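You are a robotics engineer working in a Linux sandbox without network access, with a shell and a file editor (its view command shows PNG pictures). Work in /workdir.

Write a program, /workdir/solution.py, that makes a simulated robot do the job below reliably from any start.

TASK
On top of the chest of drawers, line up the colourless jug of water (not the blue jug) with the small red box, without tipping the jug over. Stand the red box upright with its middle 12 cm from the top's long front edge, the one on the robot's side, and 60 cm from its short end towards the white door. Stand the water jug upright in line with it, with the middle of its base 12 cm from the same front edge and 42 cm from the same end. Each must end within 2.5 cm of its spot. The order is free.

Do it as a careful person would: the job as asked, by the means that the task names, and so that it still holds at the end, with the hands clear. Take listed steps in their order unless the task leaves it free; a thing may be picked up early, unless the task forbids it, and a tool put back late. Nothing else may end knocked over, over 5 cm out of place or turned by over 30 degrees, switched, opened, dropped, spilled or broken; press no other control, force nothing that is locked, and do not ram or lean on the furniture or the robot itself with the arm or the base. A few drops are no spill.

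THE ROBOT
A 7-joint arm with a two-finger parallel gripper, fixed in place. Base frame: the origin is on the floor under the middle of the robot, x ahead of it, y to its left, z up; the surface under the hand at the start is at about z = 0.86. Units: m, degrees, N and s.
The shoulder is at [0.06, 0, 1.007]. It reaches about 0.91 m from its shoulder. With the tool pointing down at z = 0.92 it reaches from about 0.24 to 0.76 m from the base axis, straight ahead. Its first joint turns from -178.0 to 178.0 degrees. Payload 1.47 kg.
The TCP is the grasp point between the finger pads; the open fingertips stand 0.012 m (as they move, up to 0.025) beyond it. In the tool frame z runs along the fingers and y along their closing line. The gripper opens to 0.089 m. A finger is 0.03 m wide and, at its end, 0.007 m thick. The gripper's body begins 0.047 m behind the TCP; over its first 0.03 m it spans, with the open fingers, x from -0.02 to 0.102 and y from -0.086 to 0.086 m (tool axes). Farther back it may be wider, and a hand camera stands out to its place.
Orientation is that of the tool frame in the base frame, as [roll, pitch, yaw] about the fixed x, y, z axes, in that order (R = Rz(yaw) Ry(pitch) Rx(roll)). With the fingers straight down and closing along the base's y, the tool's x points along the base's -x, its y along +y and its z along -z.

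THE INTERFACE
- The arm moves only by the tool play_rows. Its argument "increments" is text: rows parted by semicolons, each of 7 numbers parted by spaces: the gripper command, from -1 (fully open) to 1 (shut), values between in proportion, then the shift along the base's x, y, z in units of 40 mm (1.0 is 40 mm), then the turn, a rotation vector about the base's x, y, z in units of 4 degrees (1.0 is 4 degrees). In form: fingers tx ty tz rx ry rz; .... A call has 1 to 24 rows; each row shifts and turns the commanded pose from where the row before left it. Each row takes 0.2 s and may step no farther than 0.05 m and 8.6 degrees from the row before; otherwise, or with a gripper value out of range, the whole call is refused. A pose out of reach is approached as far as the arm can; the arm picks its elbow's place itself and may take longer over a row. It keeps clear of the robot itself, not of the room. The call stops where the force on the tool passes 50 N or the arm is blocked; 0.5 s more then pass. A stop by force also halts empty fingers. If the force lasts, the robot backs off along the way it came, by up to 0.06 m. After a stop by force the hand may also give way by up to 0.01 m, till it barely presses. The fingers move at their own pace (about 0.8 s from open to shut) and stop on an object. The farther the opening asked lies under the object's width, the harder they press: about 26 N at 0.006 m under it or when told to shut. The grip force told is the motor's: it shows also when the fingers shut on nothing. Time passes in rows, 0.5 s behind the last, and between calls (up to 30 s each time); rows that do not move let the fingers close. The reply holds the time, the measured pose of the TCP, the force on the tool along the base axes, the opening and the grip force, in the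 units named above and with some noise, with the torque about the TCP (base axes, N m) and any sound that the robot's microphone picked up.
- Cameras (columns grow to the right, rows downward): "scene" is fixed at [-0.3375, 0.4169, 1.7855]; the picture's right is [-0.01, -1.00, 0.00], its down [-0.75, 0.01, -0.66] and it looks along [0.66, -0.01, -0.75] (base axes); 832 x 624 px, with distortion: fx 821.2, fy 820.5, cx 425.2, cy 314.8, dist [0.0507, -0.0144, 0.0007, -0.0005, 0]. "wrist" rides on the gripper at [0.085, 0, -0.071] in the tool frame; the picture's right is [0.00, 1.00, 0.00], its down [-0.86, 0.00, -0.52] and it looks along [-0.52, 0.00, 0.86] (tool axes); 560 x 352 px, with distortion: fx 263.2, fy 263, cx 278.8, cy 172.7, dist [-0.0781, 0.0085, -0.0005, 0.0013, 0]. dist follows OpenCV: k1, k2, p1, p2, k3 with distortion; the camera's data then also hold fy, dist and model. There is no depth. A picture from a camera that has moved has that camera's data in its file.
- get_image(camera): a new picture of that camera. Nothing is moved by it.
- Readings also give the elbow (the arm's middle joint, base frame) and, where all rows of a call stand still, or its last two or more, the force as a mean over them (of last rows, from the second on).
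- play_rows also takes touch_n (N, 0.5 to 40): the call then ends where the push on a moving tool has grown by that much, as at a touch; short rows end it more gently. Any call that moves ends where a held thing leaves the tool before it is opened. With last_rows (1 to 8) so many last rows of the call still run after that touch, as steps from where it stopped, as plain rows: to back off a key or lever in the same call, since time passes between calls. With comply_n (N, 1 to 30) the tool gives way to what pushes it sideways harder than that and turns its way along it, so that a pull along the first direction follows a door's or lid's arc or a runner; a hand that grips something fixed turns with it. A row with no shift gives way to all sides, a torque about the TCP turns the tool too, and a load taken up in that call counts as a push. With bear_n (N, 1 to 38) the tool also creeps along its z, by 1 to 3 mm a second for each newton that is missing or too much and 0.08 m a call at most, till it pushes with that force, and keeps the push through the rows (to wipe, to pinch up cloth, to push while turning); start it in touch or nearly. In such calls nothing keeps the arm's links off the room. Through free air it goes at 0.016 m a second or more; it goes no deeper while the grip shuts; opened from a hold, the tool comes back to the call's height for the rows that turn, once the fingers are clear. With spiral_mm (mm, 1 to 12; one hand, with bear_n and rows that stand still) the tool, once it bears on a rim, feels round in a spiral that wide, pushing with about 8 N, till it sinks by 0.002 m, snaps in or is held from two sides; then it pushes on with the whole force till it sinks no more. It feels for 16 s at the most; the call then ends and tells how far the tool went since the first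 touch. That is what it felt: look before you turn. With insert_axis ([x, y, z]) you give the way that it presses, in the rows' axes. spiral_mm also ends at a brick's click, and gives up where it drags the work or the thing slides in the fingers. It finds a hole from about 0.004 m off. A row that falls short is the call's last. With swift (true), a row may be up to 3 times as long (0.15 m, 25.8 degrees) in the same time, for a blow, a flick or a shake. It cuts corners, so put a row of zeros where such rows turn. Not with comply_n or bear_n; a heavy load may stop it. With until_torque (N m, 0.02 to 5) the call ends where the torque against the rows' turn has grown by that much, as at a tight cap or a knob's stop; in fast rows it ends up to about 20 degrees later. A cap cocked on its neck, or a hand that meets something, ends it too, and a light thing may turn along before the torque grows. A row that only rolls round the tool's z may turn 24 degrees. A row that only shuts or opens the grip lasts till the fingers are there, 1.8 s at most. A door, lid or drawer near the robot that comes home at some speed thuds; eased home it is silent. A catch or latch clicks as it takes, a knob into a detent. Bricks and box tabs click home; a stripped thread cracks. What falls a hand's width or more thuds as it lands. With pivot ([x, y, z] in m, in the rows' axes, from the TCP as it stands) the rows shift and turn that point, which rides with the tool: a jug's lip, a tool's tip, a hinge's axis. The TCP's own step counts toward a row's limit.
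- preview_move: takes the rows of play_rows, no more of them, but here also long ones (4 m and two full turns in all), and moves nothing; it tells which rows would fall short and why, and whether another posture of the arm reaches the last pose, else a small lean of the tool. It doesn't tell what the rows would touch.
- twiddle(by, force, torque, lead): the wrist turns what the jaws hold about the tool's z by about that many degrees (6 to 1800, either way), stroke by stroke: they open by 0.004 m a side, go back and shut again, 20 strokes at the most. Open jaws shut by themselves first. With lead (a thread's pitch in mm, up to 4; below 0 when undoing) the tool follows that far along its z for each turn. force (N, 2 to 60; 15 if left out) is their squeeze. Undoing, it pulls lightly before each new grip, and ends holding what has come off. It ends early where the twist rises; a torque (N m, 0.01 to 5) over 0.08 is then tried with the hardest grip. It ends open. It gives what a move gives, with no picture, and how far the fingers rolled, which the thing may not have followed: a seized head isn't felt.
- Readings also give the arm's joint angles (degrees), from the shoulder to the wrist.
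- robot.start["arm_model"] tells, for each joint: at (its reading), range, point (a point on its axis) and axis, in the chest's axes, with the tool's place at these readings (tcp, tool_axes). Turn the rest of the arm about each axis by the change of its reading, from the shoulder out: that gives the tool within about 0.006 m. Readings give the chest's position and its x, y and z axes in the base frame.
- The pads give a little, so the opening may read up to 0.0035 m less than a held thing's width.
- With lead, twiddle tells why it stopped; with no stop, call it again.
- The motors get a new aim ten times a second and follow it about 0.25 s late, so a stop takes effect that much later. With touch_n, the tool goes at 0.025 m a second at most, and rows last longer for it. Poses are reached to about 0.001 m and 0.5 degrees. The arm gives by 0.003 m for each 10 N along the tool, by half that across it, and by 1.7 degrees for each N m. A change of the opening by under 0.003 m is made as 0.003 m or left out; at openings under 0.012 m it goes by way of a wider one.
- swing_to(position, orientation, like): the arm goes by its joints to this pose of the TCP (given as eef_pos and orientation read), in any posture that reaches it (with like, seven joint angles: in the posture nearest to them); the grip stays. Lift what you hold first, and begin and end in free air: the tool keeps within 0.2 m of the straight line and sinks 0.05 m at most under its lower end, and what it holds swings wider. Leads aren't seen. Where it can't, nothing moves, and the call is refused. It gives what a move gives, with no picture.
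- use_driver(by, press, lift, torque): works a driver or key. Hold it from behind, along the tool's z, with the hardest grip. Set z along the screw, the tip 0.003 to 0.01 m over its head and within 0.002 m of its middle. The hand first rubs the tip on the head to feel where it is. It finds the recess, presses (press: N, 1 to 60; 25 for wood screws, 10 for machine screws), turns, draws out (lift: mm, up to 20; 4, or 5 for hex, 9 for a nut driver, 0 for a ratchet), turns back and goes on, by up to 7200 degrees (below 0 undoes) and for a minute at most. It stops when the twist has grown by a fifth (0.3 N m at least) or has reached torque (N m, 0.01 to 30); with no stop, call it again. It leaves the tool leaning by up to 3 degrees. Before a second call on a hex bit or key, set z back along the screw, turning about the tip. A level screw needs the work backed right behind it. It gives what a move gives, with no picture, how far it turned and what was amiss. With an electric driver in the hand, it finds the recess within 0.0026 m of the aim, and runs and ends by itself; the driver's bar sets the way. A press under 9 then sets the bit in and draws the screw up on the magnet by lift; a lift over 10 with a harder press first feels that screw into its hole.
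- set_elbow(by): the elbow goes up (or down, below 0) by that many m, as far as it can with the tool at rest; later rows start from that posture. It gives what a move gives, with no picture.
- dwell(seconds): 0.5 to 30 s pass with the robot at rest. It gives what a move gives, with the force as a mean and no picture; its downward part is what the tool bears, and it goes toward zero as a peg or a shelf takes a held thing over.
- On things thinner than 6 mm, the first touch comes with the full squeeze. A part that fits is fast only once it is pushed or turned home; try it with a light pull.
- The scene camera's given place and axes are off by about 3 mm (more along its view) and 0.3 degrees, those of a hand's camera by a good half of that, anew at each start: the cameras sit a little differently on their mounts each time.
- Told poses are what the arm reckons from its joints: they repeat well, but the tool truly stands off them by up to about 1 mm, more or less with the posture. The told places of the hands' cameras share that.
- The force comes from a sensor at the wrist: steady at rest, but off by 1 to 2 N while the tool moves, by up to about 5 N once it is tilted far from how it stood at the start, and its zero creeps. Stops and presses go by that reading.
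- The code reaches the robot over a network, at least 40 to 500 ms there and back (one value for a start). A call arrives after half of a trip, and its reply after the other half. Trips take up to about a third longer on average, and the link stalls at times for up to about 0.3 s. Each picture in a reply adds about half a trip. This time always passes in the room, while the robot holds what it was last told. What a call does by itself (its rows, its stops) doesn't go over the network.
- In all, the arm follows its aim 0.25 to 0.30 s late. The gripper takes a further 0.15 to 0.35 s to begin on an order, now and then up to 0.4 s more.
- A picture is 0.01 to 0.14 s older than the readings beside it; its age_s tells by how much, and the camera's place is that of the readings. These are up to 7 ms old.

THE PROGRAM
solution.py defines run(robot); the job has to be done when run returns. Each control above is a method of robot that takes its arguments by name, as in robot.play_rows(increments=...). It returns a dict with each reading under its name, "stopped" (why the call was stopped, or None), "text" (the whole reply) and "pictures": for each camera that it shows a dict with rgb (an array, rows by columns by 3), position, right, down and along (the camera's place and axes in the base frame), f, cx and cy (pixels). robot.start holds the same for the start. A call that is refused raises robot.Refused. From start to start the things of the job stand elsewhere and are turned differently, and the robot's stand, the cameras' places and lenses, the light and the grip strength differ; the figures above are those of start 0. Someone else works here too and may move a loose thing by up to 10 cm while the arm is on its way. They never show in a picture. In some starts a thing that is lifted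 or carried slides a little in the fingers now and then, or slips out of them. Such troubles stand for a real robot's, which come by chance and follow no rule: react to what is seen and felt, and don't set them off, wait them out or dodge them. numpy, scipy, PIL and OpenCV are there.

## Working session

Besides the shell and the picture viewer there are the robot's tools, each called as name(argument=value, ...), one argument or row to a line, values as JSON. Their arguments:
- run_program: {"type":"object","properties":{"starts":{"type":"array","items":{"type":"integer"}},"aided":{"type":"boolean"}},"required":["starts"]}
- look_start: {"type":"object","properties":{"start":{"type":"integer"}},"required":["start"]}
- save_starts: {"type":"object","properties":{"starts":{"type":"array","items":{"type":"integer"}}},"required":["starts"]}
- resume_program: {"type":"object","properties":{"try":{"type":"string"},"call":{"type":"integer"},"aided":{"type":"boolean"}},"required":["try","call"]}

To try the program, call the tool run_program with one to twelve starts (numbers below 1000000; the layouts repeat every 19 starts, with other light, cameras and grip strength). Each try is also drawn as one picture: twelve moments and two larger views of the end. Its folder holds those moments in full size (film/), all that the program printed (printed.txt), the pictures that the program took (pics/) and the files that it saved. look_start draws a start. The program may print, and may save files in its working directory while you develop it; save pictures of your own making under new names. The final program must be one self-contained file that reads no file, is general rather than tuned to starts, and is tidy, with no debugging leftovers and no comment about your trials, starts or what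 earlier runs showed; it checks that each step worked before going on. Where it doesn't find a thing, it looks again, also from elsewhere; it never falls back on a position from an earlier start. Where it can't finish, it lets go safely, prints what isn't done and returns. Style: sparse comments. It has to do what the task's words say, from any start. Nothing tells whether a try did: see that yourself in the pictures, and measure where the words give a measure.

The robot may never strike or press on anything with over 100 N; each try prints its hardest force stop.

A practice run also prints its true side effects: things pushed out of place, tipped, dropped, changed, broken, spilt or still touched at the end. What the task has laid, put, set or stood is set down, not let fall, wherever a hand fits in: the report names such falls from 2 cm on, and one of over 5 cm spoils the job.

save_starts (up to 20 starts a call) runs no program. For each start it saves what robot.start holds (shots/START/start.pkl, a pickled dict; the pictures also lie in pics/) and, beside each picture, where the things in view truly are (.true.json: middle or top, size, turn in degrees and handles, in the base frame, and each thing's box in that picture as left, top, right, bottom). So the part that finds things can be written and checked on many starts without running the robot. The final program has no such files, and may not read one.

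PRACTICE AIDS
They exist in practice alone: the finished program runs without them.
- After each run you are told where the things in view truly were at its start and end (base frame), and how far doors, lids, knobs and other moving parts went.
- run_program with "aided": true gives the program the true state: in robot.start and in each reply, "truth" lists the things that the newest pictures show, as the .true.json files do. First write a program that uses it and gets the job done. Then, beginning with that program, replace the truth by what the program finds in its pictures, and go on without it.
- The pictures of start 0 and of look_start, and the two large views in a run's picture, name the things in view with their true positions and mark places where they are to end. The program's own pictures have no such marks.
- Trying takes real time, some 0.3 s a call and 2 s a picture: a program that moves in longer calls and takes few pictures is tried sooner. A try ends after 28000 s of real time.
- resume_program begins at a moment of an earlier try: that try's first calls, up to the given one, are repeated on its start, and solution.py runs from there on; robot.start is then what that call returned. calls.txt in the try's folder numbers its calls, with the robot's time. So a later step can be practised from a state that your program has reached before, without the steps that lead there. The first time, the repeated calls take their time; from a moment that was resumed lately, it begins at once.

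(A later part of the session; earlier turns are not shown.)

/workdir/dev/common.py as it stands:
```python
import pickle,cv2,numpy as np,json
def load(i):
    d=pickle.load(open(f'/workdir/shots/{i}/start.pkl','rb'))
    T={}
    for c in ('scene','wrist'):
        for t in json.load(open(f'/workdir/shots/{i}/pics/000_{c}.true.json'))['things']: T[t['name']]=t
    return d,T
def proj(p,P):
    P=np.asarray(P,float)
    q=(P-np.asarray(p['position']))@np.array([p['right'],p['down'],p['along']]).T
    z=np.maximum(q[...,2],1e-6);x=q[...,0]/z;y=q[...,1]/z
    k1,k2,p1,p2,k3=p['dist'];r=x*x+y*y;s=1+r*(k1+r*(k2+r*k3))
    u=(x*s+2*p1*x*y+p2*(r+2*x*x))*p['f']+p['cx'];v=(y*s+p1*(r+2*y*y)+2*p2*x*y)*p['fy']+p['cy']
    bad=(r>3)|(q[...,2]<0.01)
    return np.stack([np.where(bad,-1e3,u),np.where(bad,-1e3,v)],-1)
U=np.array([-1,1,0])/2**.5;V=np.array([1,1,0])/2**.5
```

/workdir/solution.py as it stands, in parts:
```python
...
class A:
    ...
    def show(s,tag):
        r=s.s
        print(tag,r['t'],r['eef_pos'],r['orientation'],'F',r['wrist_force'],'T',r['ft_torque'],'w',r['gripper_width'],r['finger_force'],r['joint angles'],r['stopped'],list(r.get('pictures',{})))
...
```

View /workdir/dev/z.png

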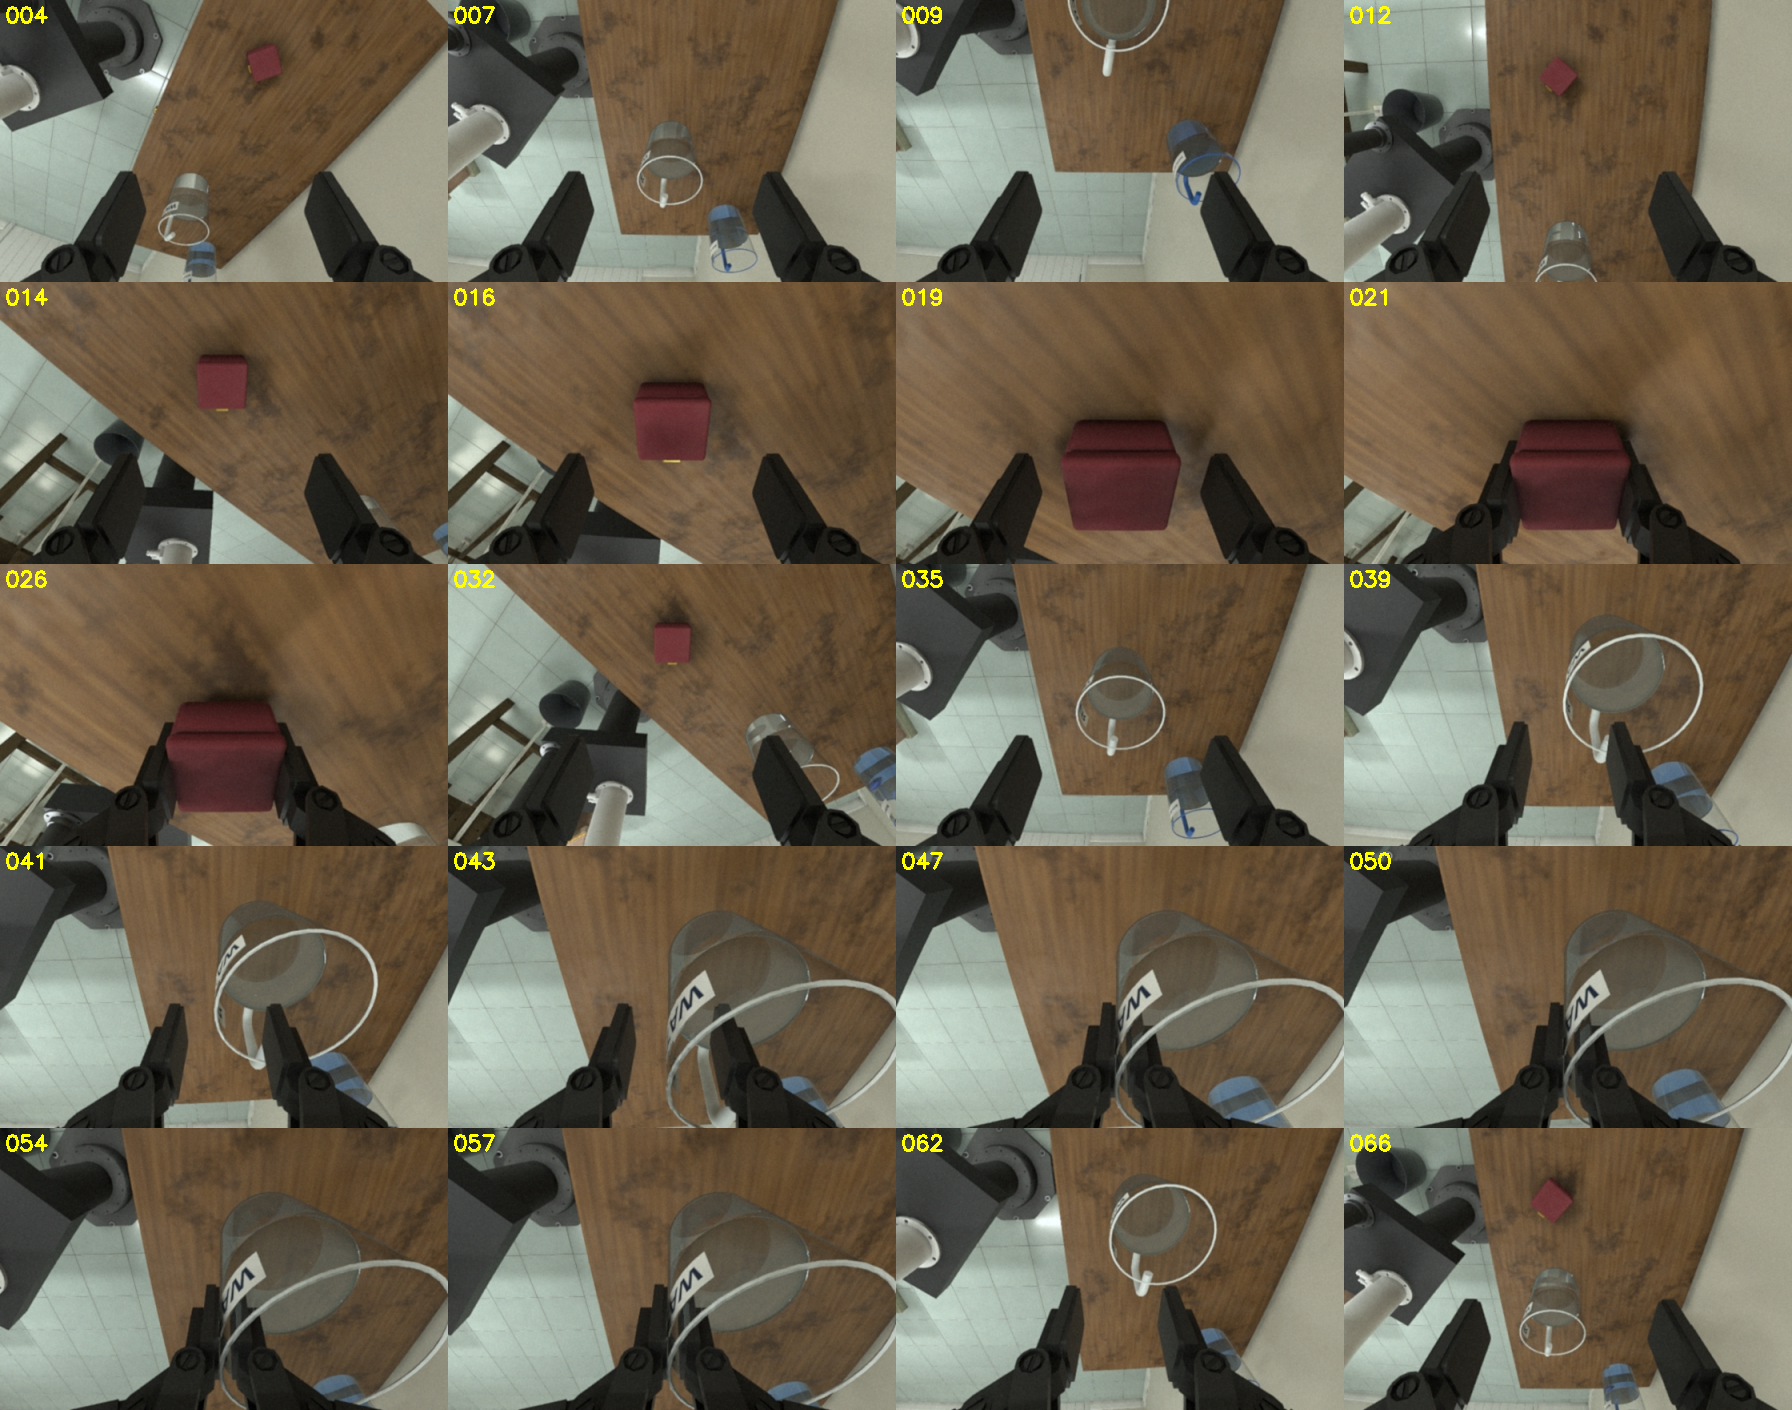

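save_starts(
  starts=[100,101,102,103,104,105,106,107,108,109,110,111,112,113,114,115,116,117,118,119],
)

```text
shots/100: start.pkl, pics/000_scene.true.json, pics/000_wrist.true.json
shots/101: start.pkl, pics/000_scene.true.json, pics/000_wrist.true.json
shots/102: start.pkl, pics/000_scene.true.json, pics/000_wrist.true.json
shots/103: start.pkl, pics/000_scene.true.json, pics/000_wrist.true.json
shots/104: start.pkl, pics/000_scene.true.json, pics/000_wrist.true.json
shots/105: start.pkl, pics/000_scene.true.json, pics/000_wrist.true.json
shots/106: start.pkl, pics/000_scene.true.json, pics/000_wrist.true.json
shots/107: start.pkl, pics/000_scene.true.json, pics/000_wrist.true.json
shots/108: start.pkl, pics/000_scene.true.json, pics/000_wrist.true.json
shots/109: start.pkl, pics/000_scene.true.json, pics/000_wrist.true.json
shots/110: start.pkl, pics/000_scene.true.json, pics/000_wrist.true.json
shots/111: start.pkl, pics/000_scene.true.json, pics/000_wrist.true.json
shots/112: start.pkl, pics/000_scene.true.json, pics/000_wrist.true.json
shots/113: start.pkl, pics/000_scene.true.json, pics/000_wrist.true.json
shots/114: start.pkl, pics/000_scene.true.json, pics/000_wrist.true.json
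shots/115: start.pkl, pics/000_scene.true.json, pics/000_wrist.true.json
shots/116: start.pkl, pics/000_scene.true.json, pics/000_wrist.true.json
shots/117: start.pkl, pics/000_scene.true.json, pics/000_wrist.true.json
shots/118: start.pkl, pics/000_scene.true.json, pics/000_wrist.true.json
shots/119: start.pkl, pics/000_scene.true.json, pics/000_wrist.true.json
```

save_starts(
  starts=[120,121,122,123,124,125,126,127,128,129,130,131,132,133,134,135,136,137,138,139],
)

```text
shots/120: start.pkl, pics/000_scene.true.json, pics/000_wrist.true.json
shots/121: start.pkl, pics/000_scene.true.json, pics/000_wrist.true.json
shots/122: start.pkl, pics/000_scene.true.json, pics/000_wrist.true.json
shots/123: start.pkl, pics/000_scene.true.json, pics/000_wrist.true.json
shots/124: start.pkl, pics/000_scene.true.json, pics/000_wrist.true.json
shots/125: start.pkl, pics/000_scene.true.json, pics/000_wrist.true.json
shots/126: start.pkl, pics/000_scene.true.json, pics/000_wrist.true.json
shots/127: start.pkl, pics/000_scene.true.json, pics/000_wrist.true.json
shots/128: start.pkl, pics/000_scene.true.json, pics/000_wrist.true.json
shots/129: start.pkl, pics/000_scene.true.json, pics/000_wrist.true.json
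shots/130: start.pkl, pics/000_scene.true.json, pics/000_wrist.true.json
shots/131: start.pkl, pics/000_scene.true.json, pics/000_wrist.true.json
shots/132: start.pkl, pics/000_scene.true.json, pics/000_wrist.true.json
shots/133: start.pkl, pics/000_scene.true.json, pics/000_wrist.true.json
shots/134: start.pkl, pics/000_scene.true.json, pics/000_wrist.true.json
shots/135: start.pkl, pics/000_scene.true.json, pics/000_wrist.true.json
shots/136: start.pkl, pics/000_scene.true.json, pics/000_wrist.true.json
shots/137: start.pkl, pics/000_scene.true.json, pics/000_wrist.true.json
shots/138: start.pkl, pics/000_scene.true.json, pics/000_wrist.true.json
shots/139: start.pkl, pics/000_scene.true.json, pics/000_wrist.true.json
```

save_starts(
  starts=[140,141,142,143,144,145,146,147,148,149,150,151,152,153,154,155,156,157,158,159],
)

```text
shots/140: start.pkl, pics/000_scene.true.json, pics/000_wrist.true.json
shots/141: start.pkl, pics/000_scene.true.json, pics/000_wrist.true.json
shots/142: start.pkl, pics/000_scene.true.json, pics/000_wrist.true.json
shots/143: start.pkl, pics/000_scene.true.json, pics/000_wrist.true.json
shots/144: start.pkl, pics/000_scene.true.json, pics/000_wrist.true.json
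shots/145: start.pkl, pics/000_scene.true.json, pics/000_wrist.true.json
shots/146: start.pkl, pics/000_scene.true.json, pics/000_wrist.true.json
shots/147: start.pkl, pics/000_scene.true.json, pics/000_wrist.true.json
shots/148: start.pkl, pics/000_scene.true.json, pics/000_wrist.true.json
shots/149: start.pkl, pics/000_scene.true.json, pics/000_wrist.true.json
shots/150: start.pkl, pics/000_scene.true.json, pics/000_wrist.true.json
shots/151: start.pkl, pics/000_scene.true.json, pics/000_wrist.true.json
shots/152: start.pkl, pics/000_scene.true.json, pics/000_wrist.true.json
shots/153: start.pkl, pics/000_scene.true.json, pics/000_wrist.true.json
shots/154: start.pkl, pics/000_scene.true.json, pics/000_wrist.true.json
shots/155: start.pkl, pics/000_scene.true.json, pics/000_wrist.true.json
shots/156: start.pkl, pics/000_scene.true.json, pics/000_wrist.true.json
shots/157: start.pkl, pics/000_scene.true.json, pics/000_wrist.true.json
shots/158: start.pkl, pics/000_scene.true.json, pics/000_wrist.true.json
shots/159: start.pkl, pics/000_scene.true.json, pics/000_wrist.true.json
```

save_starts(
  starts=[160,161,162,163,164,165,166,167,168,169,170,171,172,173,174,175,176,177,178,179],
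)

```text
shots/160: start.pkl, pics/000_scene.true.json, pics/000_wrist.true.json
shots/161: start.pkl, pics/000_scene.true.json, pics/000_wrist.true.json
shots/162: start.pkl, pics/000_scene.true.json, pics/000_wrist.true.json
shots/163: start.pkl, pics/000_scene.true.json, pics/000_wrist.true.json
shots/164: start.pkl, pics/000_scene.true.json, pics/000_wrist.true.json
shots/165: start.pkl, pics/000_scene.true.json, pics/000_wrist.true.json
shots/166: start.pkl, pics/000_scene.true.json, pics/000_wrist.true.json
shots/167: start.pkl, pics/000_scene.true.json, pics/000_wrist.true.json
shots/168: start.pkl, pics/000_scene.true.json, pics/000_wrist.true.json
shots/169: start.pkl, pics/000_scene.true.json, pics/000_wrist.true.json
shots/170: start.pkl, pics/000_scene.true.json, pics/000_wrist.true.json
shots/171: start.pkl, pics/000_scene.true.json, pics/000_wrist.true.json
shots/172: start.pkl, pics/000_scene.true.json, pics/000_wrist.true.json
shots/173: start.pkl, pics/000_scene.true.json, pics/000_wrist.true.json
shots/174: start.pkl, pics/000_scene.true.json, pics/000_wrist.true.json
shots/175: start.pkl, pics/000_scene.true.json, pics/000_wrist.true.json
shots/176: start.pkl, pics/000_scene.true.json, pics/000_wrist.true.json
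shots/177: start.pkl, pics/000_scene.true.json, pics/000_wrist.true.json
shots/178: start.pkl, pics/000_scene.true.json, pics/000_wrist.true.json
shots/179: start.pkl, pics/000_scene.true.json, pics/000_wrist.true.json
```

```bash
cd /workdir/dev; cat > stats.py <<'E'
from common import *
import os
ids=sorted(int(x) for x in os.listdir('../shots'))
S={}
def add(k,px):
    px=px.reshape(-1,3).astype(float)+4
    if len(px)<5: return
    m=np.median(px,0);S.setdefault(k,[]).append([m[1],np.log(m[0]/m[1]),np.log(m[1]/m[2])])
def samp(p,P):
    uv=proj(p,P).reshape(-1,2);h,w=p['rgb'].shape[:2]
    uv=uv[(uv[:,0]>0)&(uv[:,0]<w-1)&(uv[:,1]>0)&(uv[:,1]<(h-1 if h>400 else 205))].round().astype(int)
    return p['rgb'][uv[:,1],uv[:,0]]
th=[]
for i in ids:
    d,T=load(i);o=np.array(T['stock chest top']['top'])-.46*U-.15*V
    g=lambda u0,u1,v0,v1,h=0:(lambda u,v:o+u[...,None]*U+v[...,None]*V+[0,0,h])(*np.meshgrid(np.linspace(u0,u1,30),np.linspace(v0,v1,10)))
    for c,p in d['pictures'].items():
        add(c+' wood',samp(p,g(.02,.9,.02,.4)))
        add(c+' wall',samp(p,g(.1,.8,.46,.5)))
        b=np.array(T['red ring box']['centre']);b[2]=.898
        add(c+' box',samp(p,b+np.random.uniform(-.012,.012,(50,3))*[1,1,0]))
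    if i>=100: th.append(np.vstack([cv2.resize(d['pictures']['scene']['rgb'],(184,138),interpolation=cv2.INTER_AREA),cv2.resize(d['pictures']['wrist']['rgb'],(184,116),interpolation=cv2.INTER_AREA)])[:,:,::-1])
np.set_printoptions(precision=2,suppress=True)
for k,v in S.items():
    v=np.array(v);print(k,len(v),*[np.percentile(v[:,j],[0,5,50,95,100]) for j in range(3)])
cv2.imwrite('z.png',np.vstack([np.hstack(th[k:k+10]) for k in range(0,60,10)]))
# do layouts repeat exactly?
for i in (0,114,133,152,171):
    d,T=load(i);print(i,T['water jug']['centre'],T['red ring box']['centre'],d['eef_pos'],d['pictures']['scene']['position'],d['pictures']['wrist']['f'],d['pictures']['wrist']['rgb'].shape,d['pictures']['wrist']['dist'])
print(set((load(i)[0]['pictures']['wrist']['rgb'].shape,load(i)[0]['pictures']['scene']['rgb'].shape,load(i)[0]['pictures']['scene']['model']) for i in ids))
print([ (min(x),max(x)) for x in zip(*[(load(i)[0]['pictures']['wrist']['f'],load(i)[0]['pictures']['scene']['f'],load(i)[0]['pictures']['scene']['dist'][0],load(i)[0]['pictures']['wrist']['dist'][0]) for i in ids])])
E
python3 stats.py
```

```text
scene wood 99 [51.  58.9 70.  83.1 91. ] [0.15 0.24 0.29 0.35 0.36] [0.28 0.3  0.37 0.45 0.48]
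scene wall 99 [110.5 127.  147.  180.  187. ] [-0.07  0.    0.05  0.1   0.12] [0.05 0.07 0.12 0.19 0.21]
scene box 99 [33.   38.   46.   58.15 64.  ] [0.57 0.67 0.74 0.8  0.83] [-0.12 -0.1  -0.05  0.02  0.04]
wrist wood 99 [ 59.   64.   75.   92.1 104. ] [0.11 0.23 0.3  0.34 0.37] [0.3  0.33 0.39 0.46 0.51]
wrist wall 54 [122.   132.82 158.   193.35 211.  ] [-0.14 -0.01  0.04  0.1   0.12] [0.03 0.06 0.11 0.18 0.19]
wrist box 37 [39.  42.6 51.  64.4 72. ] [0.68 0.68 0.73 0.78 0.82] [-0.11 -0.09 -0.06  0.    0.03]
0 [0.59, 0.087, 0.928] [0.132, 0.518, 0.873] [0.4741, 0.2461, 1.1437] [-0.34  0.42  1.79] 263.2 (352, 560, 3) [-0.08  0.01 -0.    0.    0.  ]
114 [0.59, 0.087, 0.928] [0.132, 0.518, 0.873] [-0.0164, 0.4851, 1.1104] [ 0.75 -0.03  1.81] 263.2 (352, 560, 3) [-0.08  0.01 -0.    0.    0.  ]
133 [0.59, 0.087, 0.928] [0.132, 0.518, 0.873] [0.2122, 0.4699, 1.1173] [ 1.07 -0.36  1.86] 263.2 (352, 560, 3) [-0.08  0.01 -0.    0.    0.  ]
152 [0.59, 0.087, 0.928] [0.132, 0.518, 0.873] [0.4105, 0.1802, 1.1056] [ 0.74 -0.74  1.72] 263.2 (352, 560, 3) [-0.08  0.01 -0.    0.    0.  ]
171 [0.59, 0.087, 0.928] [0.132, 0.518, 0.873] [0.152, 0.4103, 1.1446] [ 0.61 -0.3   1.73] 263.2 (352, 560, 3) [-0.08  0.01 -0.    0.    0.  ]
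{((352, 560, 3), (624, 832, 3), 'radial')}
[(263.2, 263.2), (512.7, 838.1), (np.float64(0.0507), np.float64(0.0507)), (np.float64(-0.0781), np.float64(-0.0781))]
```

View /workdir/dev/z.png

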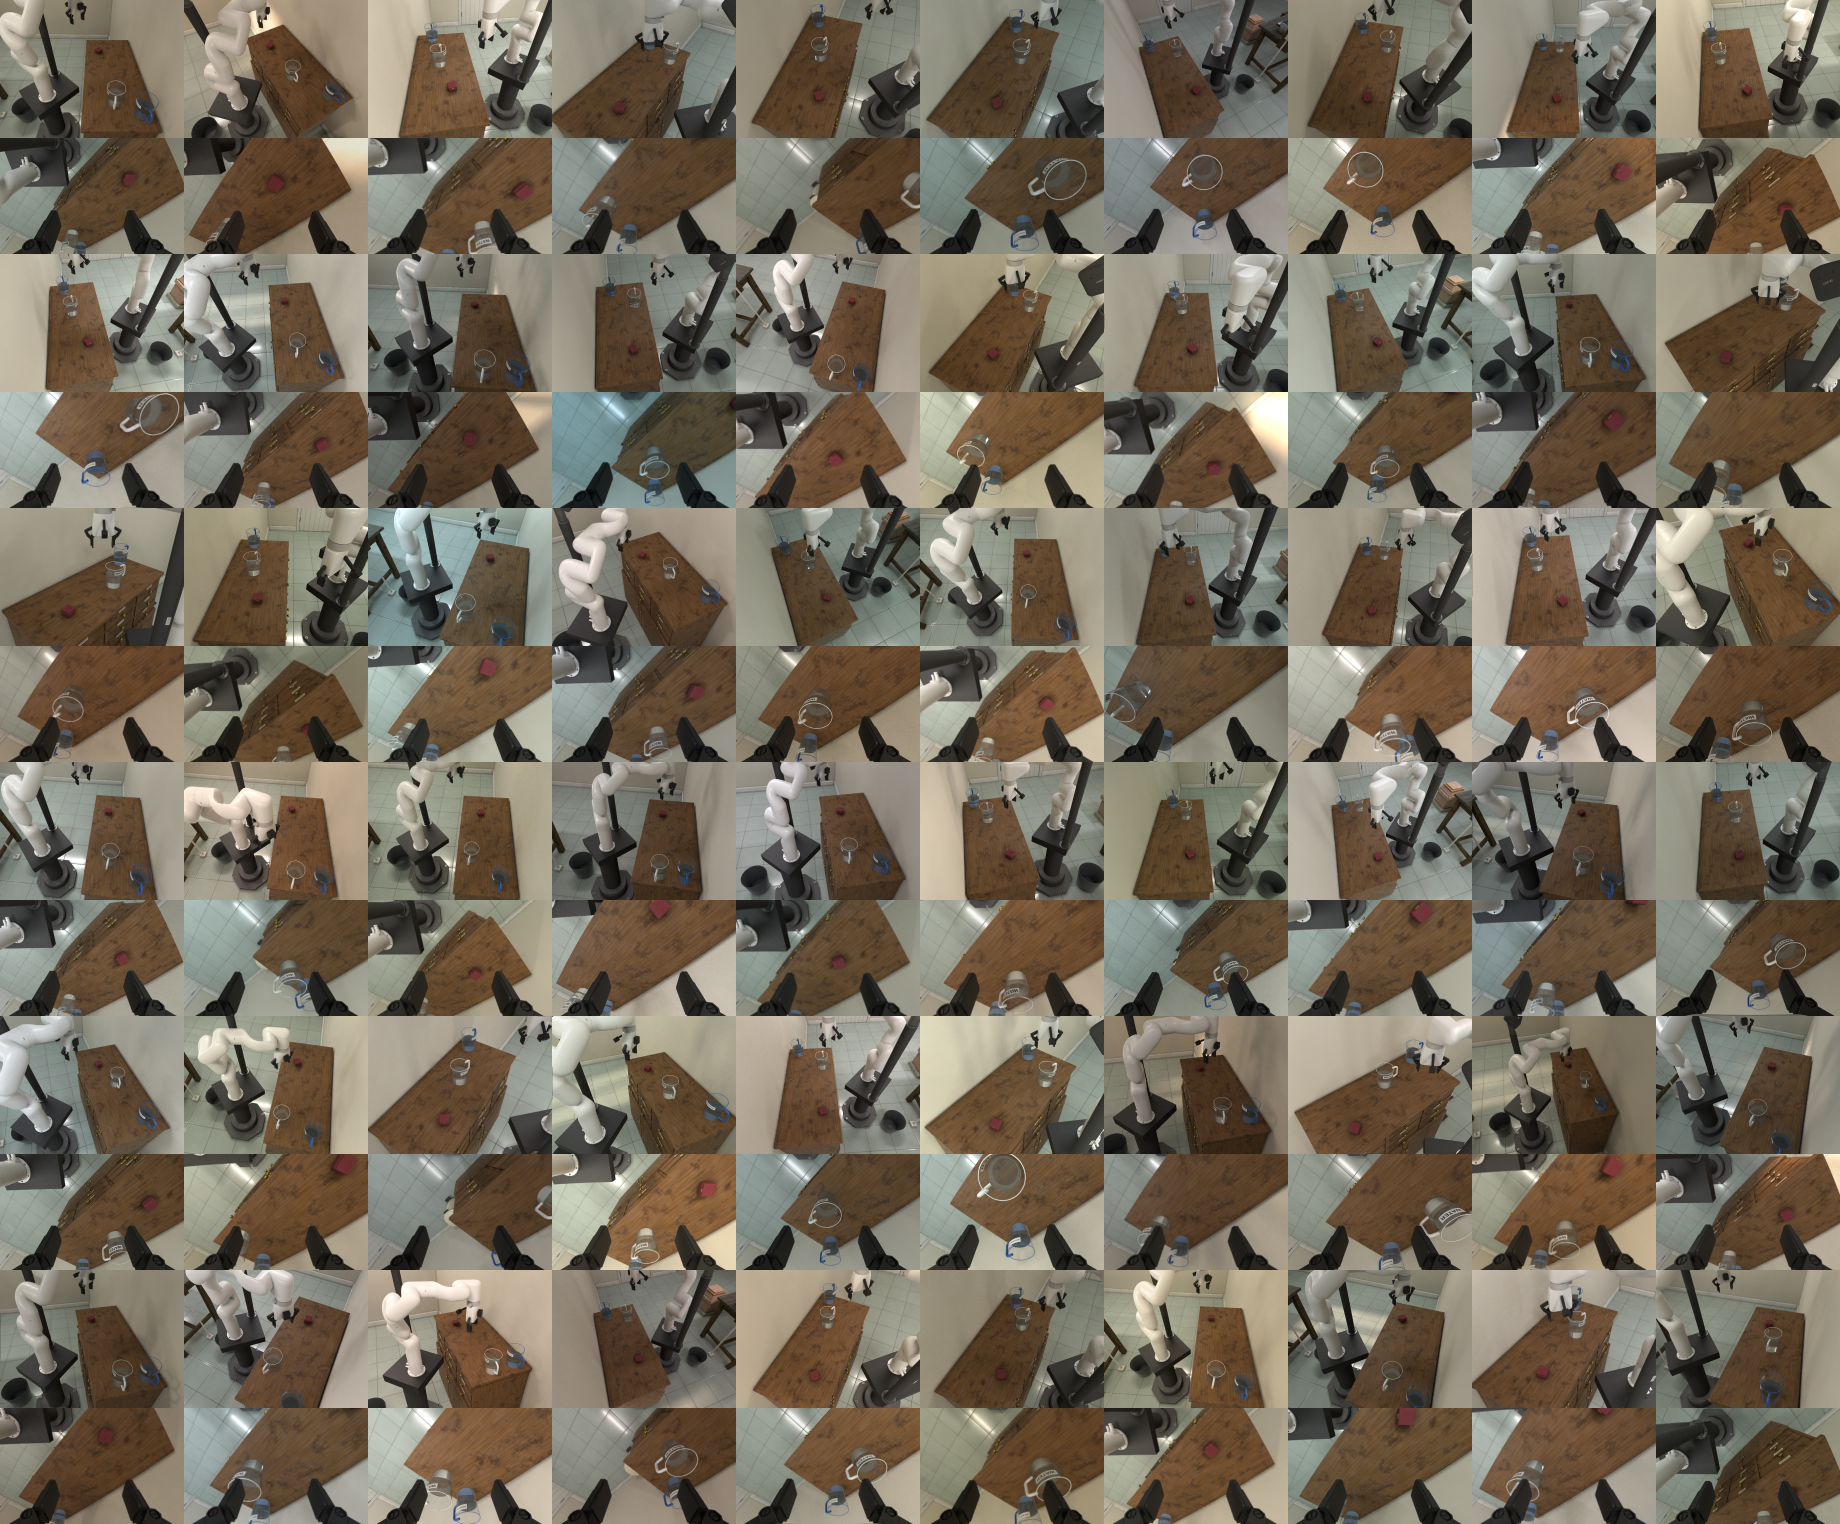

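```bash
cd /workdir/dev; cat > part1.py <<'E'
"""Line up the water jug with the red box on top of the chest of drawers."""
from dataclasses import dataclass

import cv2
import numpy as np
from scipy.optimize import least_squares
from scipy.spatial.transform import Rotation

BOX, JUG, BLUE = "red box", "water jug", "blue jug"
SPOTS = {BOX: (0.60, 0.12), JUG: (0.42, 0.12)}  # from the door end, from the front edge

TOP_Z, TOP_LENGTH, TOP_DEPTH = 0.86, 0.92, 0.42
BOX_WIDTH, BOX_HEIGHT, BOX_ROUNDING = 0.050, 0.040, 0.004
RIM_RADIUS, RIM_HEIGHT, WALL_SLOPE = 0.0495, 0.134, 3.5

UP = np.array([0.0, 0.0, 1.0])


def heading(degrees):
    a = np.radians(degrees)
    return np.stack([np.cos(a), np.sin(a), np.zeros_like(a)], -1)


def bearing(vector):
    return np.degrees(np.arctan2(vector[1], vector[0]))


def wrap(degrees, period=360):
    return (degrees + period / 2) % period - period / 2


def gap(a, b):
    return float(np.hypot(*(a[:2] - b[:2])))


@dataclass
class Top:
    """Front corner at the door end, and the bearing from the front edge to the wall."""
    corner: np.ndarray
    facing: float

    @property
    def axes(self):
        # Seen from the chest's front, the white door is on the right.
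        return np.array([heading(self.facing + 90), heading(self.facing), UP])

    def point(self, along, inward, up=0.0):
        return self.corner + np.stack(np.broadcast_arrays(along, inward, up), -1) @ self.axes

    def local(self, points):
        return (points - self.corner) @ self.axes.T

    def holds(self, point):
        along, inward, _ = self.local(point)
        return 0 < along < TOP_LENGTH and 0 < inward < TOP_DEPTH


@dataclass
class Thing:
    """Middle of the base, and the bearing of a jug's handle or the box's clasp."""
    base: np.ndarray
    turn: float
    turn_seen: bool


class Picture:
    def __init__(self, data, fingers=()):
        self.origin = np.array(data["position"], float)
        self.axes = np.array([data["right"], data["down"], data["along"]], float)
        self.focal = np.array([data["f"], data.get("fy", data["f"])], float)
        self.centre = np.array([data["cx"], data["cy"]], float)
        self.dist = data.get("dist", np.zeros(5))
        smooth = cv2.GaussianBlur(np.asarray(data["rgb"], np.float32), (0, 0), 0.7)
        self.red, self.green, self.blue = cv2.split(np.log(smooth + 4))
        warmth = self.red - self.blue
        self.warmth = warmth - np.median(warmth[self.blue >= np.percentile(self.blue, 80)])
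        self.clear = np.zeros(warmth.shape, np.uint8)
        self.clear[2:-2, 2:-2] = 1
        for corners in fingers:
            outline = cv2.convexHull(self.project(corners).astype(np.int32))
            cv2.fillConvexPoly(self.clear, outline, 0)

    def project(self, points):
        q = (points - self.origin) @ self.axes.T
        x, y = np.moveaxis(q[..., :2] / np.maximum(q[..., 2:], 1e-3), -1, 0)
        k1, k2, p1, p2, k3 = self.dist
        r = np.minimum(x * x + y * y, 2.0)
        scale = 1 + r * (k1 + r * (k2 + r * k3))
        bent = np.stack([x * scale + 2 * p1 * x * y + p2 * (r + 2 * x * x),
                         y * scale + 2 * p2 * x * y + p1 * (r + 2 * y * y)], -1)
        pixels = np.clip(bent * self.focal + self.centre, -9999, 9999)
        return np.where(q[..., 2:] > 0, pixels, -9999)

    def sample(self, channel, points):
        """Values of a channel at a 2-D array of points, and whether each is in view."""
        pixels = self.project(points).astype(np.float32)
        values = cv2.remap(channel, pixels, None, cv2.INTER_LINEAR, borderMode=cv2.BORDER_REPLICATE)
        return values, cv2.remap(self.clear, pixels, None, cv2.INTER_NEAREST) > 0

    def at_height(self, points, z):
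        """Where the lines of sight through the points cross the height z."""
        rays = points - self.origin
        return self.origin + rays * (z - self.origin[2]) / rays[..., 2:]


def rough_top(pictures):
    """Fit the top's outline to the wood that the pictures show."""
    cell, band = 0.01, 4
    steps = np.arange(-1.3, 1.3, cell)
    x, y = np.meshgrid(steps, steps)
    wood = np.zeros(x.shape, np.float32)
    for picture in pictures:
        warmth, seen = picture.sample(picture.warmth, np.dstack([x, y, np.full_like(x, TOP_Z)]))
        wood += np.clip((warmth - 0.3) / 0.1, -1, 1) * seen
    size = np.round(np.array([TOP_LENGTH, TOP_DEPTH]) / cell).astype(int)
    along, inward = np.meshgrid(steps, steps[steps > 0])
    best, found = 0.0, None
    for facing in np.arange(-180.0, 180.0, 1.5):
        frame = Top(TOP_Z * UP, facing)
        cells = ((frame.point(along, inward)[..., :2] - steps[0]) / cell).astype(np.float32)
        turned = cv2.remap(wood, cells, None, cv2.INTER_LINEAR)
        inner, middle, outer = (cv2.boxFilter(turned, -1, tuple(size + 2 * grow), normalize=False,
                                              borderType=cv2.BORDER_CONSTANT) for grow in (-band, 0, band))
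        score = middle + 2 * (middle - inner) - 2 * (outer - middle)
        score[inward < TOP_DEPTH / 2] = 0
        k = np.unravel_index(score.argmax(), score.shape)
        if score[k] > best:
            best = score[k]
            found = Top(frame.point(along[k] - (TOP_LENGTH + cell) / 2, inward[k] - (TOP_DEPTH + cell) / 2), facing)
    return found if best > 0.5 * size.prod() else None


EDGES = {"front": (1, 0.0, -1), "back": (1, TOP_DEPTH, 1), "door": (0, 0.0, -1), "far": (0, TOP_LENGTH, 1)}


def edge_points(picture, top, edge, reach):
    """Points where wood ends against something brighter. The chest's sides are wood too,
    so an edge is only used when the camera looks out over it."""
    axis, place, outward = EDGES[edge]
    if (top.local(picture.origin)[axis] - place) * outward > -0.05:
        return np.empty((0, 3))
    side = 8
    across = np.arange(-reach - side * 0.001, reach + side * 0.001, 0.001)
    run = np.arange(0.02, (TOP_DEPTH, TOP_LENGTH)[axis] - 0.02, 0.01)
    grid = np.meshgrid(place + outward * across, run)
    points = top.point(grid[axis], grid[1 - axis])
    blue, seen = picture.sample(picture.blue, points)
    warmth, _ = picture.sample(picture.warmth, points)
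    fall = -np.gradient(cv2.GaussianBlur(warmth, (9, 1), 1.5), axis=1)
    rows, k = np.arange(len(run)), side + fall[:, side:-side].argmax(1)
    inside, outside = (rows, k - side), (rows, k + side)
    good = (seen[inside] & seen[outside] & (warmth[inside] > 0.2) & (warmth[inside] - warmth[outside] > 0.2)
            & (blue[outside] - blue[inside] > 0.3))
    return points[rows, k][good]


def fit_top(pictures, top):
    """Refine the top from its edges; None unless the front edge and the door end fit."""
    for reach in (0.06, 0.02, 0.01):
        marks = [(picture, edge, edge_points(picture, top, edge, reach)) for picture in pictures for edge in EDGES]

        def misses(p):
            trial = Top(p[:3], p[3])
            return [trial.local(picture.at_height(points, p[2]))[:, EDGES[edge][0]] - EDGES[edge][1]
                    for picture, edge, points in marks]

        p = least_squares(lambda p: np.concatenate([*misses(p), [p[2] - top.corner[2]]]),
                          [*top.corner, top.facing], loss="cauchy", f_scale=reach / 6, x_scale=[1, 1, 1, 100]).x
        top = Top(p[:3], p[3])
    fitting = dict.fromkeys(EDGES, 0)
    for (_, edge, _), miss in zip(marks, misses(p)):
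        fitting[edge] += np.sum(abs(miss) < 0.004)
    return top if fitting["front"] >= 20 and fitting["door"] >= 10 else None


def fit_box(picture, outline, guess, free_height):
    """Fit a rounded cuboid to a red outline by their extents in all directions."""
    directions = heading(np.arange(0.0, 360, 7.5))[:, :2]
    extents = outline @ directions.T
    tips = outline[extents.argmax(0)]
    open_view = cv2.erode(picture.clear, np.ones((5, 5), np.uint8))[tips[:, 1], tips[:, 0]] > 0
    if open_view.mean() < (0.25 if free_height else 0.6):
        return None
    directions, extents = directions[open_view], extents.max(0)[open_view] + 0.4
    half = BOX_WIDTH / 2 - BOX_ROUNDING
    metres = (guess - picture.origin) @ picture.axes[2] / picture.focal[0]

    def misses(p):
        ring = p[:3] + half * np.sqrt(2) * heading(p[3] + np.arange(45, 360, 90))
        corners = np.vstack([ring + BOX_ROUNDING * UP, ring + (BOX_HEIGHT - BOX_ROUNDING) * UP])
        rounding = BOX_ROUNDING * picture.focal[0] / ((corners - picture.origin) @ picture.axes[2])
        model = (picture.project(corners) @ directions.T + rounding[:, None]).max(0)
        return np.append((model - extents) * metres, (p[2] - guess[2]) * (0.05 if free_height else 10))

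    fit = min((least_squares(misses, [*guess, turn], loss="soft_l1", f_scale=0.001, x_scale=[1, 1, 1, 1000])
               for turn in (0.0, 30.0, 60.0)), key=lambda fit: fit.cost)
    return fit.x if np.sqrt(np.mean(fit.fun ** 2)) < 0.0012 + 0.6 * metres else None


def find_box(picture, top, held_at=None):
    mask = (picture.red + picture.blue - 2 * picture.green > 0.33) & (picture.red - picture.green > 0.3)
    mask = cv2.morphologyEx(mask.astype(np.uint8) & picture.clear, cv2.MORPH_OPEN, np.ones((3, 3), np.uint8))
    mask = cv2.morphologyEx(mask, cv2.MORPH_CLOSE, np.ones((5, 5), np.uint8))
    outlines = cv2.findContours(mask, cv2.RETR_EXTERNAL, cv2.CHAIN_APPROX_NONE)[0]
    for outline in sorted(outlines, key=cv2.contourArea, reverse=True)[:3]:
        outline = outline[:, 0]
        ray = np.append((outline.mean(0) - picture.centre) / picture.focal, 1) @ picture.axes
        guess = picture.at_height(picture.origin + ray, top.corner[2] + BOX_HEIGHT / 2) - BOX_HEIGHT / 2 * UP
        if held_at is not None:
            guess = held_at
        if len(outline) < 24 or not top.holds(guess):
            continue
        p = fit_box(picture, outline, guess, held_at is not None)
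        if p is None:
            continue
        sides = p[3] + np.arange(0, 360, 90)
        out, across, up = (a.ravel()[:, None] for a in np.meshgrid(
            BOX_WIDTH / 2 + np.linspace(0, 0.004, 3), np.linspace(-0.004, 0.004, 5), np.linspace(0.024, 0.034, 6)))
        patches = np.array([p[:3] + out * heading(s) + across * heading(s + 90) + up * UP for s in sides])
        gold, seen = picture.sample(2 * picture.green - picture.blue, patches)
        gold = np.percentile(np.where(seen, gold, 0), 90, axis=1)
        around, seen = picture.sample(2 * picture.green - picture.blue, p[:3] + 0.06 * heading(np.arange(0.0, 360, 5))[None])
        wood = np.percentile(around[seen], 70) if seen.any() else np.inf
        DBG['gold'] = gold - wood
        return Thing(p[:3], wrap(sides[gold.argmax()]), bool(gold.max() - wood > 0.3))
    return None


def fit_rim(picture, channel, centre, free_height=False):
    """Fit the rim to a thin bright line near centre; gives its middle and the share of it that was seen."""
    spokes = heading(np.arange(0.0, 360, 4))
    rows, side = np.arange(len(spokes)), 8
    for reach in (0.012, 0.005):
        radii = RIM_RADIUS + np.arange(-reach - side * 0.0005, reach + side * 0.0005, 0.0005)
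        points = centre + spokes[:, None] * radii[:, None]
        values, seen = picture.sample(channel, points)
        values = cv2.GaussianBlur(values, (7, 1), 1.5)
        middle, before, after = np.s_[:, side:-side], np.s_[:, :-2 * side], np.s_[:, 2 * side:]
        ridge = (values[middle] - np.maximum(values[before], values[after])) * (seen[before] & seen[after])
        k = ridge.argmax(1)
        marks = points[rows, k + side][ridge[rows, k] > 0.07]
        if len(marks) < 12:
            return centre, 0.0

        def misses(p):
            radial = np.hypot(*(picture.at_height(marks, p[2]) - p)[:, :2].T) - RIM_RADIUS
            return np.append(radial, (p[2] - centre[2]) * 0.02)

        count = 3 if free_height else 2
        fit = least_squares(lambda p: misses(np.append(p, centre[count:])), centre[:count], loss="cauchy", f_scale=reach / 6)
        centre = np.append(fit.x, centre[count:])
    return centre, float(np.sum(abs(fit.fun[:-1]) < 0.0015) / len(spokes))


def find_handle(picture, channel, rim):
    """Bearing of a jug's handle, and whether it stood out."""
    turns = np.arange(0.0, 360, 3)
    out = np.array([0.058, 0.065, 0.072, 0.079, 0.084, 0.085, 0.085, 0.085, 0.085])[:, None]
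    down = np.array([0.012, 0.012, 0.012, 0.014, 0.022, 0.032, 0.042, 0.052, 0.062])[:, None]
    line = rim + heading(turns)[:, None] * out - down * UP
    sight = line - picture.origin
    across = np.cross(np.gradient(line, axis=1), sight)
    across *= 0.011 / np.linalg.norm(across, axis=-1, keepdims=True)
    (middle, seen), (left, _), (right, _) = (picture.sample(channel, line + s * across) for s in (0, 1, -1))
    score = (np.clip(middle - (left + right) / 2, -0.2, 0.6) * seen).mean(1)
    DBG['handle'] = score.max(), score[abs(wrap(turns - turns[score.argmax()])) > 20].max()
    return wrap(turns[score.argmax()]), bool(score.max() > 0.15)


def find_jug(picture, top, name):
    """The water jug has a white rim, the other jug a blue one."""
    channel = picture.red if name == JUG else -picture.warmth
    cell = 0.002
    points = top.point(*np.meshgrid(np.arange(-0.04, TOP_LENGTH + 0.04, cell),
                                    np.arange(-0.04, TOP_DEPTH + 0.04, cell)), RIM_HEIGHT)
    values, seen = picture.sample(channel, points)
    ridge = cv2.morphologyEx(values, cv2.MORPH_TOPHAT, cv2.getStructuringElement(cv2.MORPH_ELLIPSE, (7, 7)))
    ridge = np.clip(ridge - 0.05, 0, 0.25) * seen
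    radius = np.hypot(*np.mgrid[-32:33, -32:33]) * cell - RIM_RADIUS
    ring, flanks = abs(radius) < 0.0025, abs(abs(radius) - 0.008) < 0.0025
    votes = cv2.filter2D(ridge, -1, ring / ring.sum() - 0.7 * flanks / flanks.sum(), borderType=cv2.BORDER_CONSTANT)
    found = []
    for _ in range(3):
        row, column = np.unravel_index(votes.argmax(), votes.shape)
        cv2.circle(votes, (int(column), int(row)), 10, -1.0, -1)
        rim, share = fit_rim(picture, channel, points[row, column])
        if share > 0 and top.holds(rim):
            circle = rim + RIM_RADIUS * heading(np.arange(0.0, 360, 4))[None]
            (red, seen), (blue, _) = picture.sample(picture.red, circle), picture.sample(picture.blue, circle)
            found.append((share, rim, np.median(red[seen]), np.median((blue - red)[seen])))
    DBG['jug'] = found
    if not found:
        return None
    share, rim, _, _ = max(found, key=lambda f: f[0])
    if share < 0.4:
        return None
    return Thing(rim - RIM_HEIGHT * UP, *find_handle(picture, channel, rim))


def finger_corners(position, rotation, opening):
    """Corners of boxes around each finger and its link, a little too large."""
    inner = opening / 2 - 0.003
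    tip = 0.028 - 0.013 * (opening / 0.089) ** 2
    shapes = [[(x, inner + y, z) for x in (-0.018, 0.018) for y, z in outline] for outline in (
        ((0, tip), (0.013, tip), (0.022, -0.02), (0, -0.04)),
        ((0, -0.018), (0.026, -0.012), (0.060, -0.05), (0, -0.05)))]
    return [position + rotation.apply(np.array(shape) * [1, side, 1]) for shape in shapes for side in (1, -1)]

DBG = {}
E
cat > t_rough.py <<'E'
from common import *
import os,time
from part1 import *
ids=sorted(int(x) for x in os.listdir('../shots'))
E=[]
for i in ids:
    d,T=load(i);o=np.array(T['stock chest top']['top'])-.46*U-.15*V
    f=finger_corners(np.array(d['eef_pos']),Rotation.from_euler('xyz',d['orientation'],degrees=True),d['gripper_width'])
    ps=[Picture(d['pictures']['scene']),Picture(d['pictures']['wrist'],f)]
    t0=time.time();t=rough_top(ps);dt=time.time()-t0
    if t is None: print(i,'none');continue
    e=Top(o,45).local(t.point(.46,.15))-[.46,.15,0]
    E.append([*e[:2],t.facing-45])
    if max(abs(e))>.015 or abs(t.facing-45)>2: print(i,e,t.facing)
print(dt,np.mean(E,0),np.std(E,0),np.abs(E).max(0))
E
python3 t_rough.py
```

```text
14 [ 0.01529794 -0.00472348  0.        ] 45.0
15 [-0.13470206 -0.00472348  0.        ] 45.0
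108 [ 0.02479542 -0.00472348  0.        ] 45.0
119 [ 0.00529794 -0.01522601  0.        ] 45.0
128 [ 0.01529794 -0.00472348  0.        ] 45.0
138 [ 0.01529794 -0.00522601  0.        ] 45.0
152 [-0.01330264 -0.01603635  0.        ] 46.5
171 [-0.02520458 -0.00522601  0.        ] 45.0
177 [ 0.015     -0.0045189  0.       ] 45.0
179 [-0.01520458 -0.00472348  0.        ] 45.0
0.20834088325500488 [-0.00039998 -0.00430982 -0.01515152] [0.01562165 0.00378542 0.39857413] [0.13470206 0.01603635 1.5       ]
```

```bash
cd /workdir/dev; python3 - <<'E'
s=open('part1.py').read()
s=s.replace("def __init__(self, data, fingers=()):","def __init__(self, data, hiding=()):").replace("for corners in fingers:","for corners in hiding:")
s=s.replace('''
DBG = {}
''','''

def arm_corners(position, rotation, elbow):
    """Corners of boxes around the upper arm, the forearm and the hand."""
    cube = np.array([(x, y, z) for x in (-1, 1) for y in (-1, 1) for z in (-1, 1)]) * 0.055
    joints = [SHOULDER, elbow, position - rotation.apply(WRIST_BACK * UP), position - rotation.apply(0.04 * UP)]
    return [np.vstack([a + cube, b + cube]) for a, b in zip(joints, joints[1:])]

DBG = {}
''')
s=s.replace('''UP = np.array([0.0, 0.0, 1.0])
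''','''SHOULDER = np.array([0.06, 0.0, 1.007])
WRIST_BACK, WRIST_OFFSET, WRIST_REACH = 0.247, 0.076, 0.632

UP = np.array([0.0, 0.0, 1.0])
''')
open('part1.py','w').write(s)
E
cat >> common.py <<'E'
def pics(d,M):
    R=M.Rotation.from_euler('xyz',d['orientation'],degrees=True);p=np.array(d['eef_pos'])
    return [M.Picture(d['pictures']['scene'],M.arm_corners(p,R,np.array(d['elbow']))),M.Picture(d['pictures']['wrist'],M.finger_corners(p,R,d['gripper_width']))]
import os
ids=sorted(int(x) for x in os.listdir('/workdir/shots'))
def truetop(T,M): return M.Top(np.array(T['stock chest top']['top'])-.46*U-.15*V,45.)
def jugbase(j):
    y=np.radians(j['yaw']);c=np.array(j['centre'])-.0215*np.array([np.cos(y),np.sin(y),0]);c[2]=j['foot_top_z'][0];return c
np.set_printoptions(precision=4,suppress=True,linewidth=160)
E
cat > t_rough.py <<'E'
from common import *
import part1 as M
E=[]
for i in ids:
    d,T=load(i);ps=pics(d,M);t=M.rough_top(ps)
    if t is None: print(i,'none');continue
    e=truetop(T,M).local(t.point(.46,.15))-[.46,.15,0]
    E.append([*e[:2],t.facing-45])
    if max(abs(e))>.02 or abs(t.facing-45)>2: print(i,e,t.facing)
print(np.mean(E,0),np.std(E,0),np.abs(E).max(0))
E
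python3 t_rough.py
cat > t_mask.py <<'E'
from common import *
import part1 as M
def runpic(run,n,w,p=None):
    d=json.load(open(f'/workdir/runs/{run}/pics/{n}_wrist.json'));d['rgb']=cv2.imread(f'/workdir/runs/{run}/pics/{n}_wrist.png')[:,:,::-1]
    A=np.array([d['right'],d['down'],d['along']]);C=np.array([[0,1,0],[-.8551,0,-.5186],[-.5186,0,.8551]])
    R=M.Rotation.from_matrix(A.T@C);p=np.array(d['position'])-R.apply([.085,0,-.071])
    return M.Picture(d,M.finger_corners(p,R,w)),d,p
if __name__=='__main__':
    ims=[]
    for n,w in(('007',.0888),('021',.0496),('043',.0444),('050',.006)):
        P,d,_=runpic('003_start10',n,w);im=np.ascontiguousarray(d['rgb'][:,:,::-1])
        cv2.drawContours(im,cv2.findContours(P.clear,cv2.RETR_LIST,1)[0],-1,(0,255,0),1);ims.append(im)
    for i in (15,10):
        d,T=load(i);P=pics(d,M)[0];im=np.ascontiguousarray(d['pictures']['scene']['rgb'][:,:,::-1])
        cv2.drawContours(im,cv2.findContours(P.clear,cv2.RETR_LIST,1)[0],-1,(0,255,0),2);ims.append(cv2.resize(im,(560,352)))
    cv2.imwrite('z.png',np.vstack([np.hstack(ims[:3]),np.hstack(ims[3:])]))
E
python3 t_mask.py
```

```text
15 [-0.1347 -0.0047  0.    ] 45.0
108 [ 0.0348 -0.0047  0.    ] 45.0
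129 [-0.0347 -0.0047  0.    ] 45.0
171 [-0.0252 -0.0052  0.    ] 45.0
[-0.0008 -0.0043 -0.0152] [0.0162 0.0038 0.3986] [0.1347 0.016  1.5   ]
```

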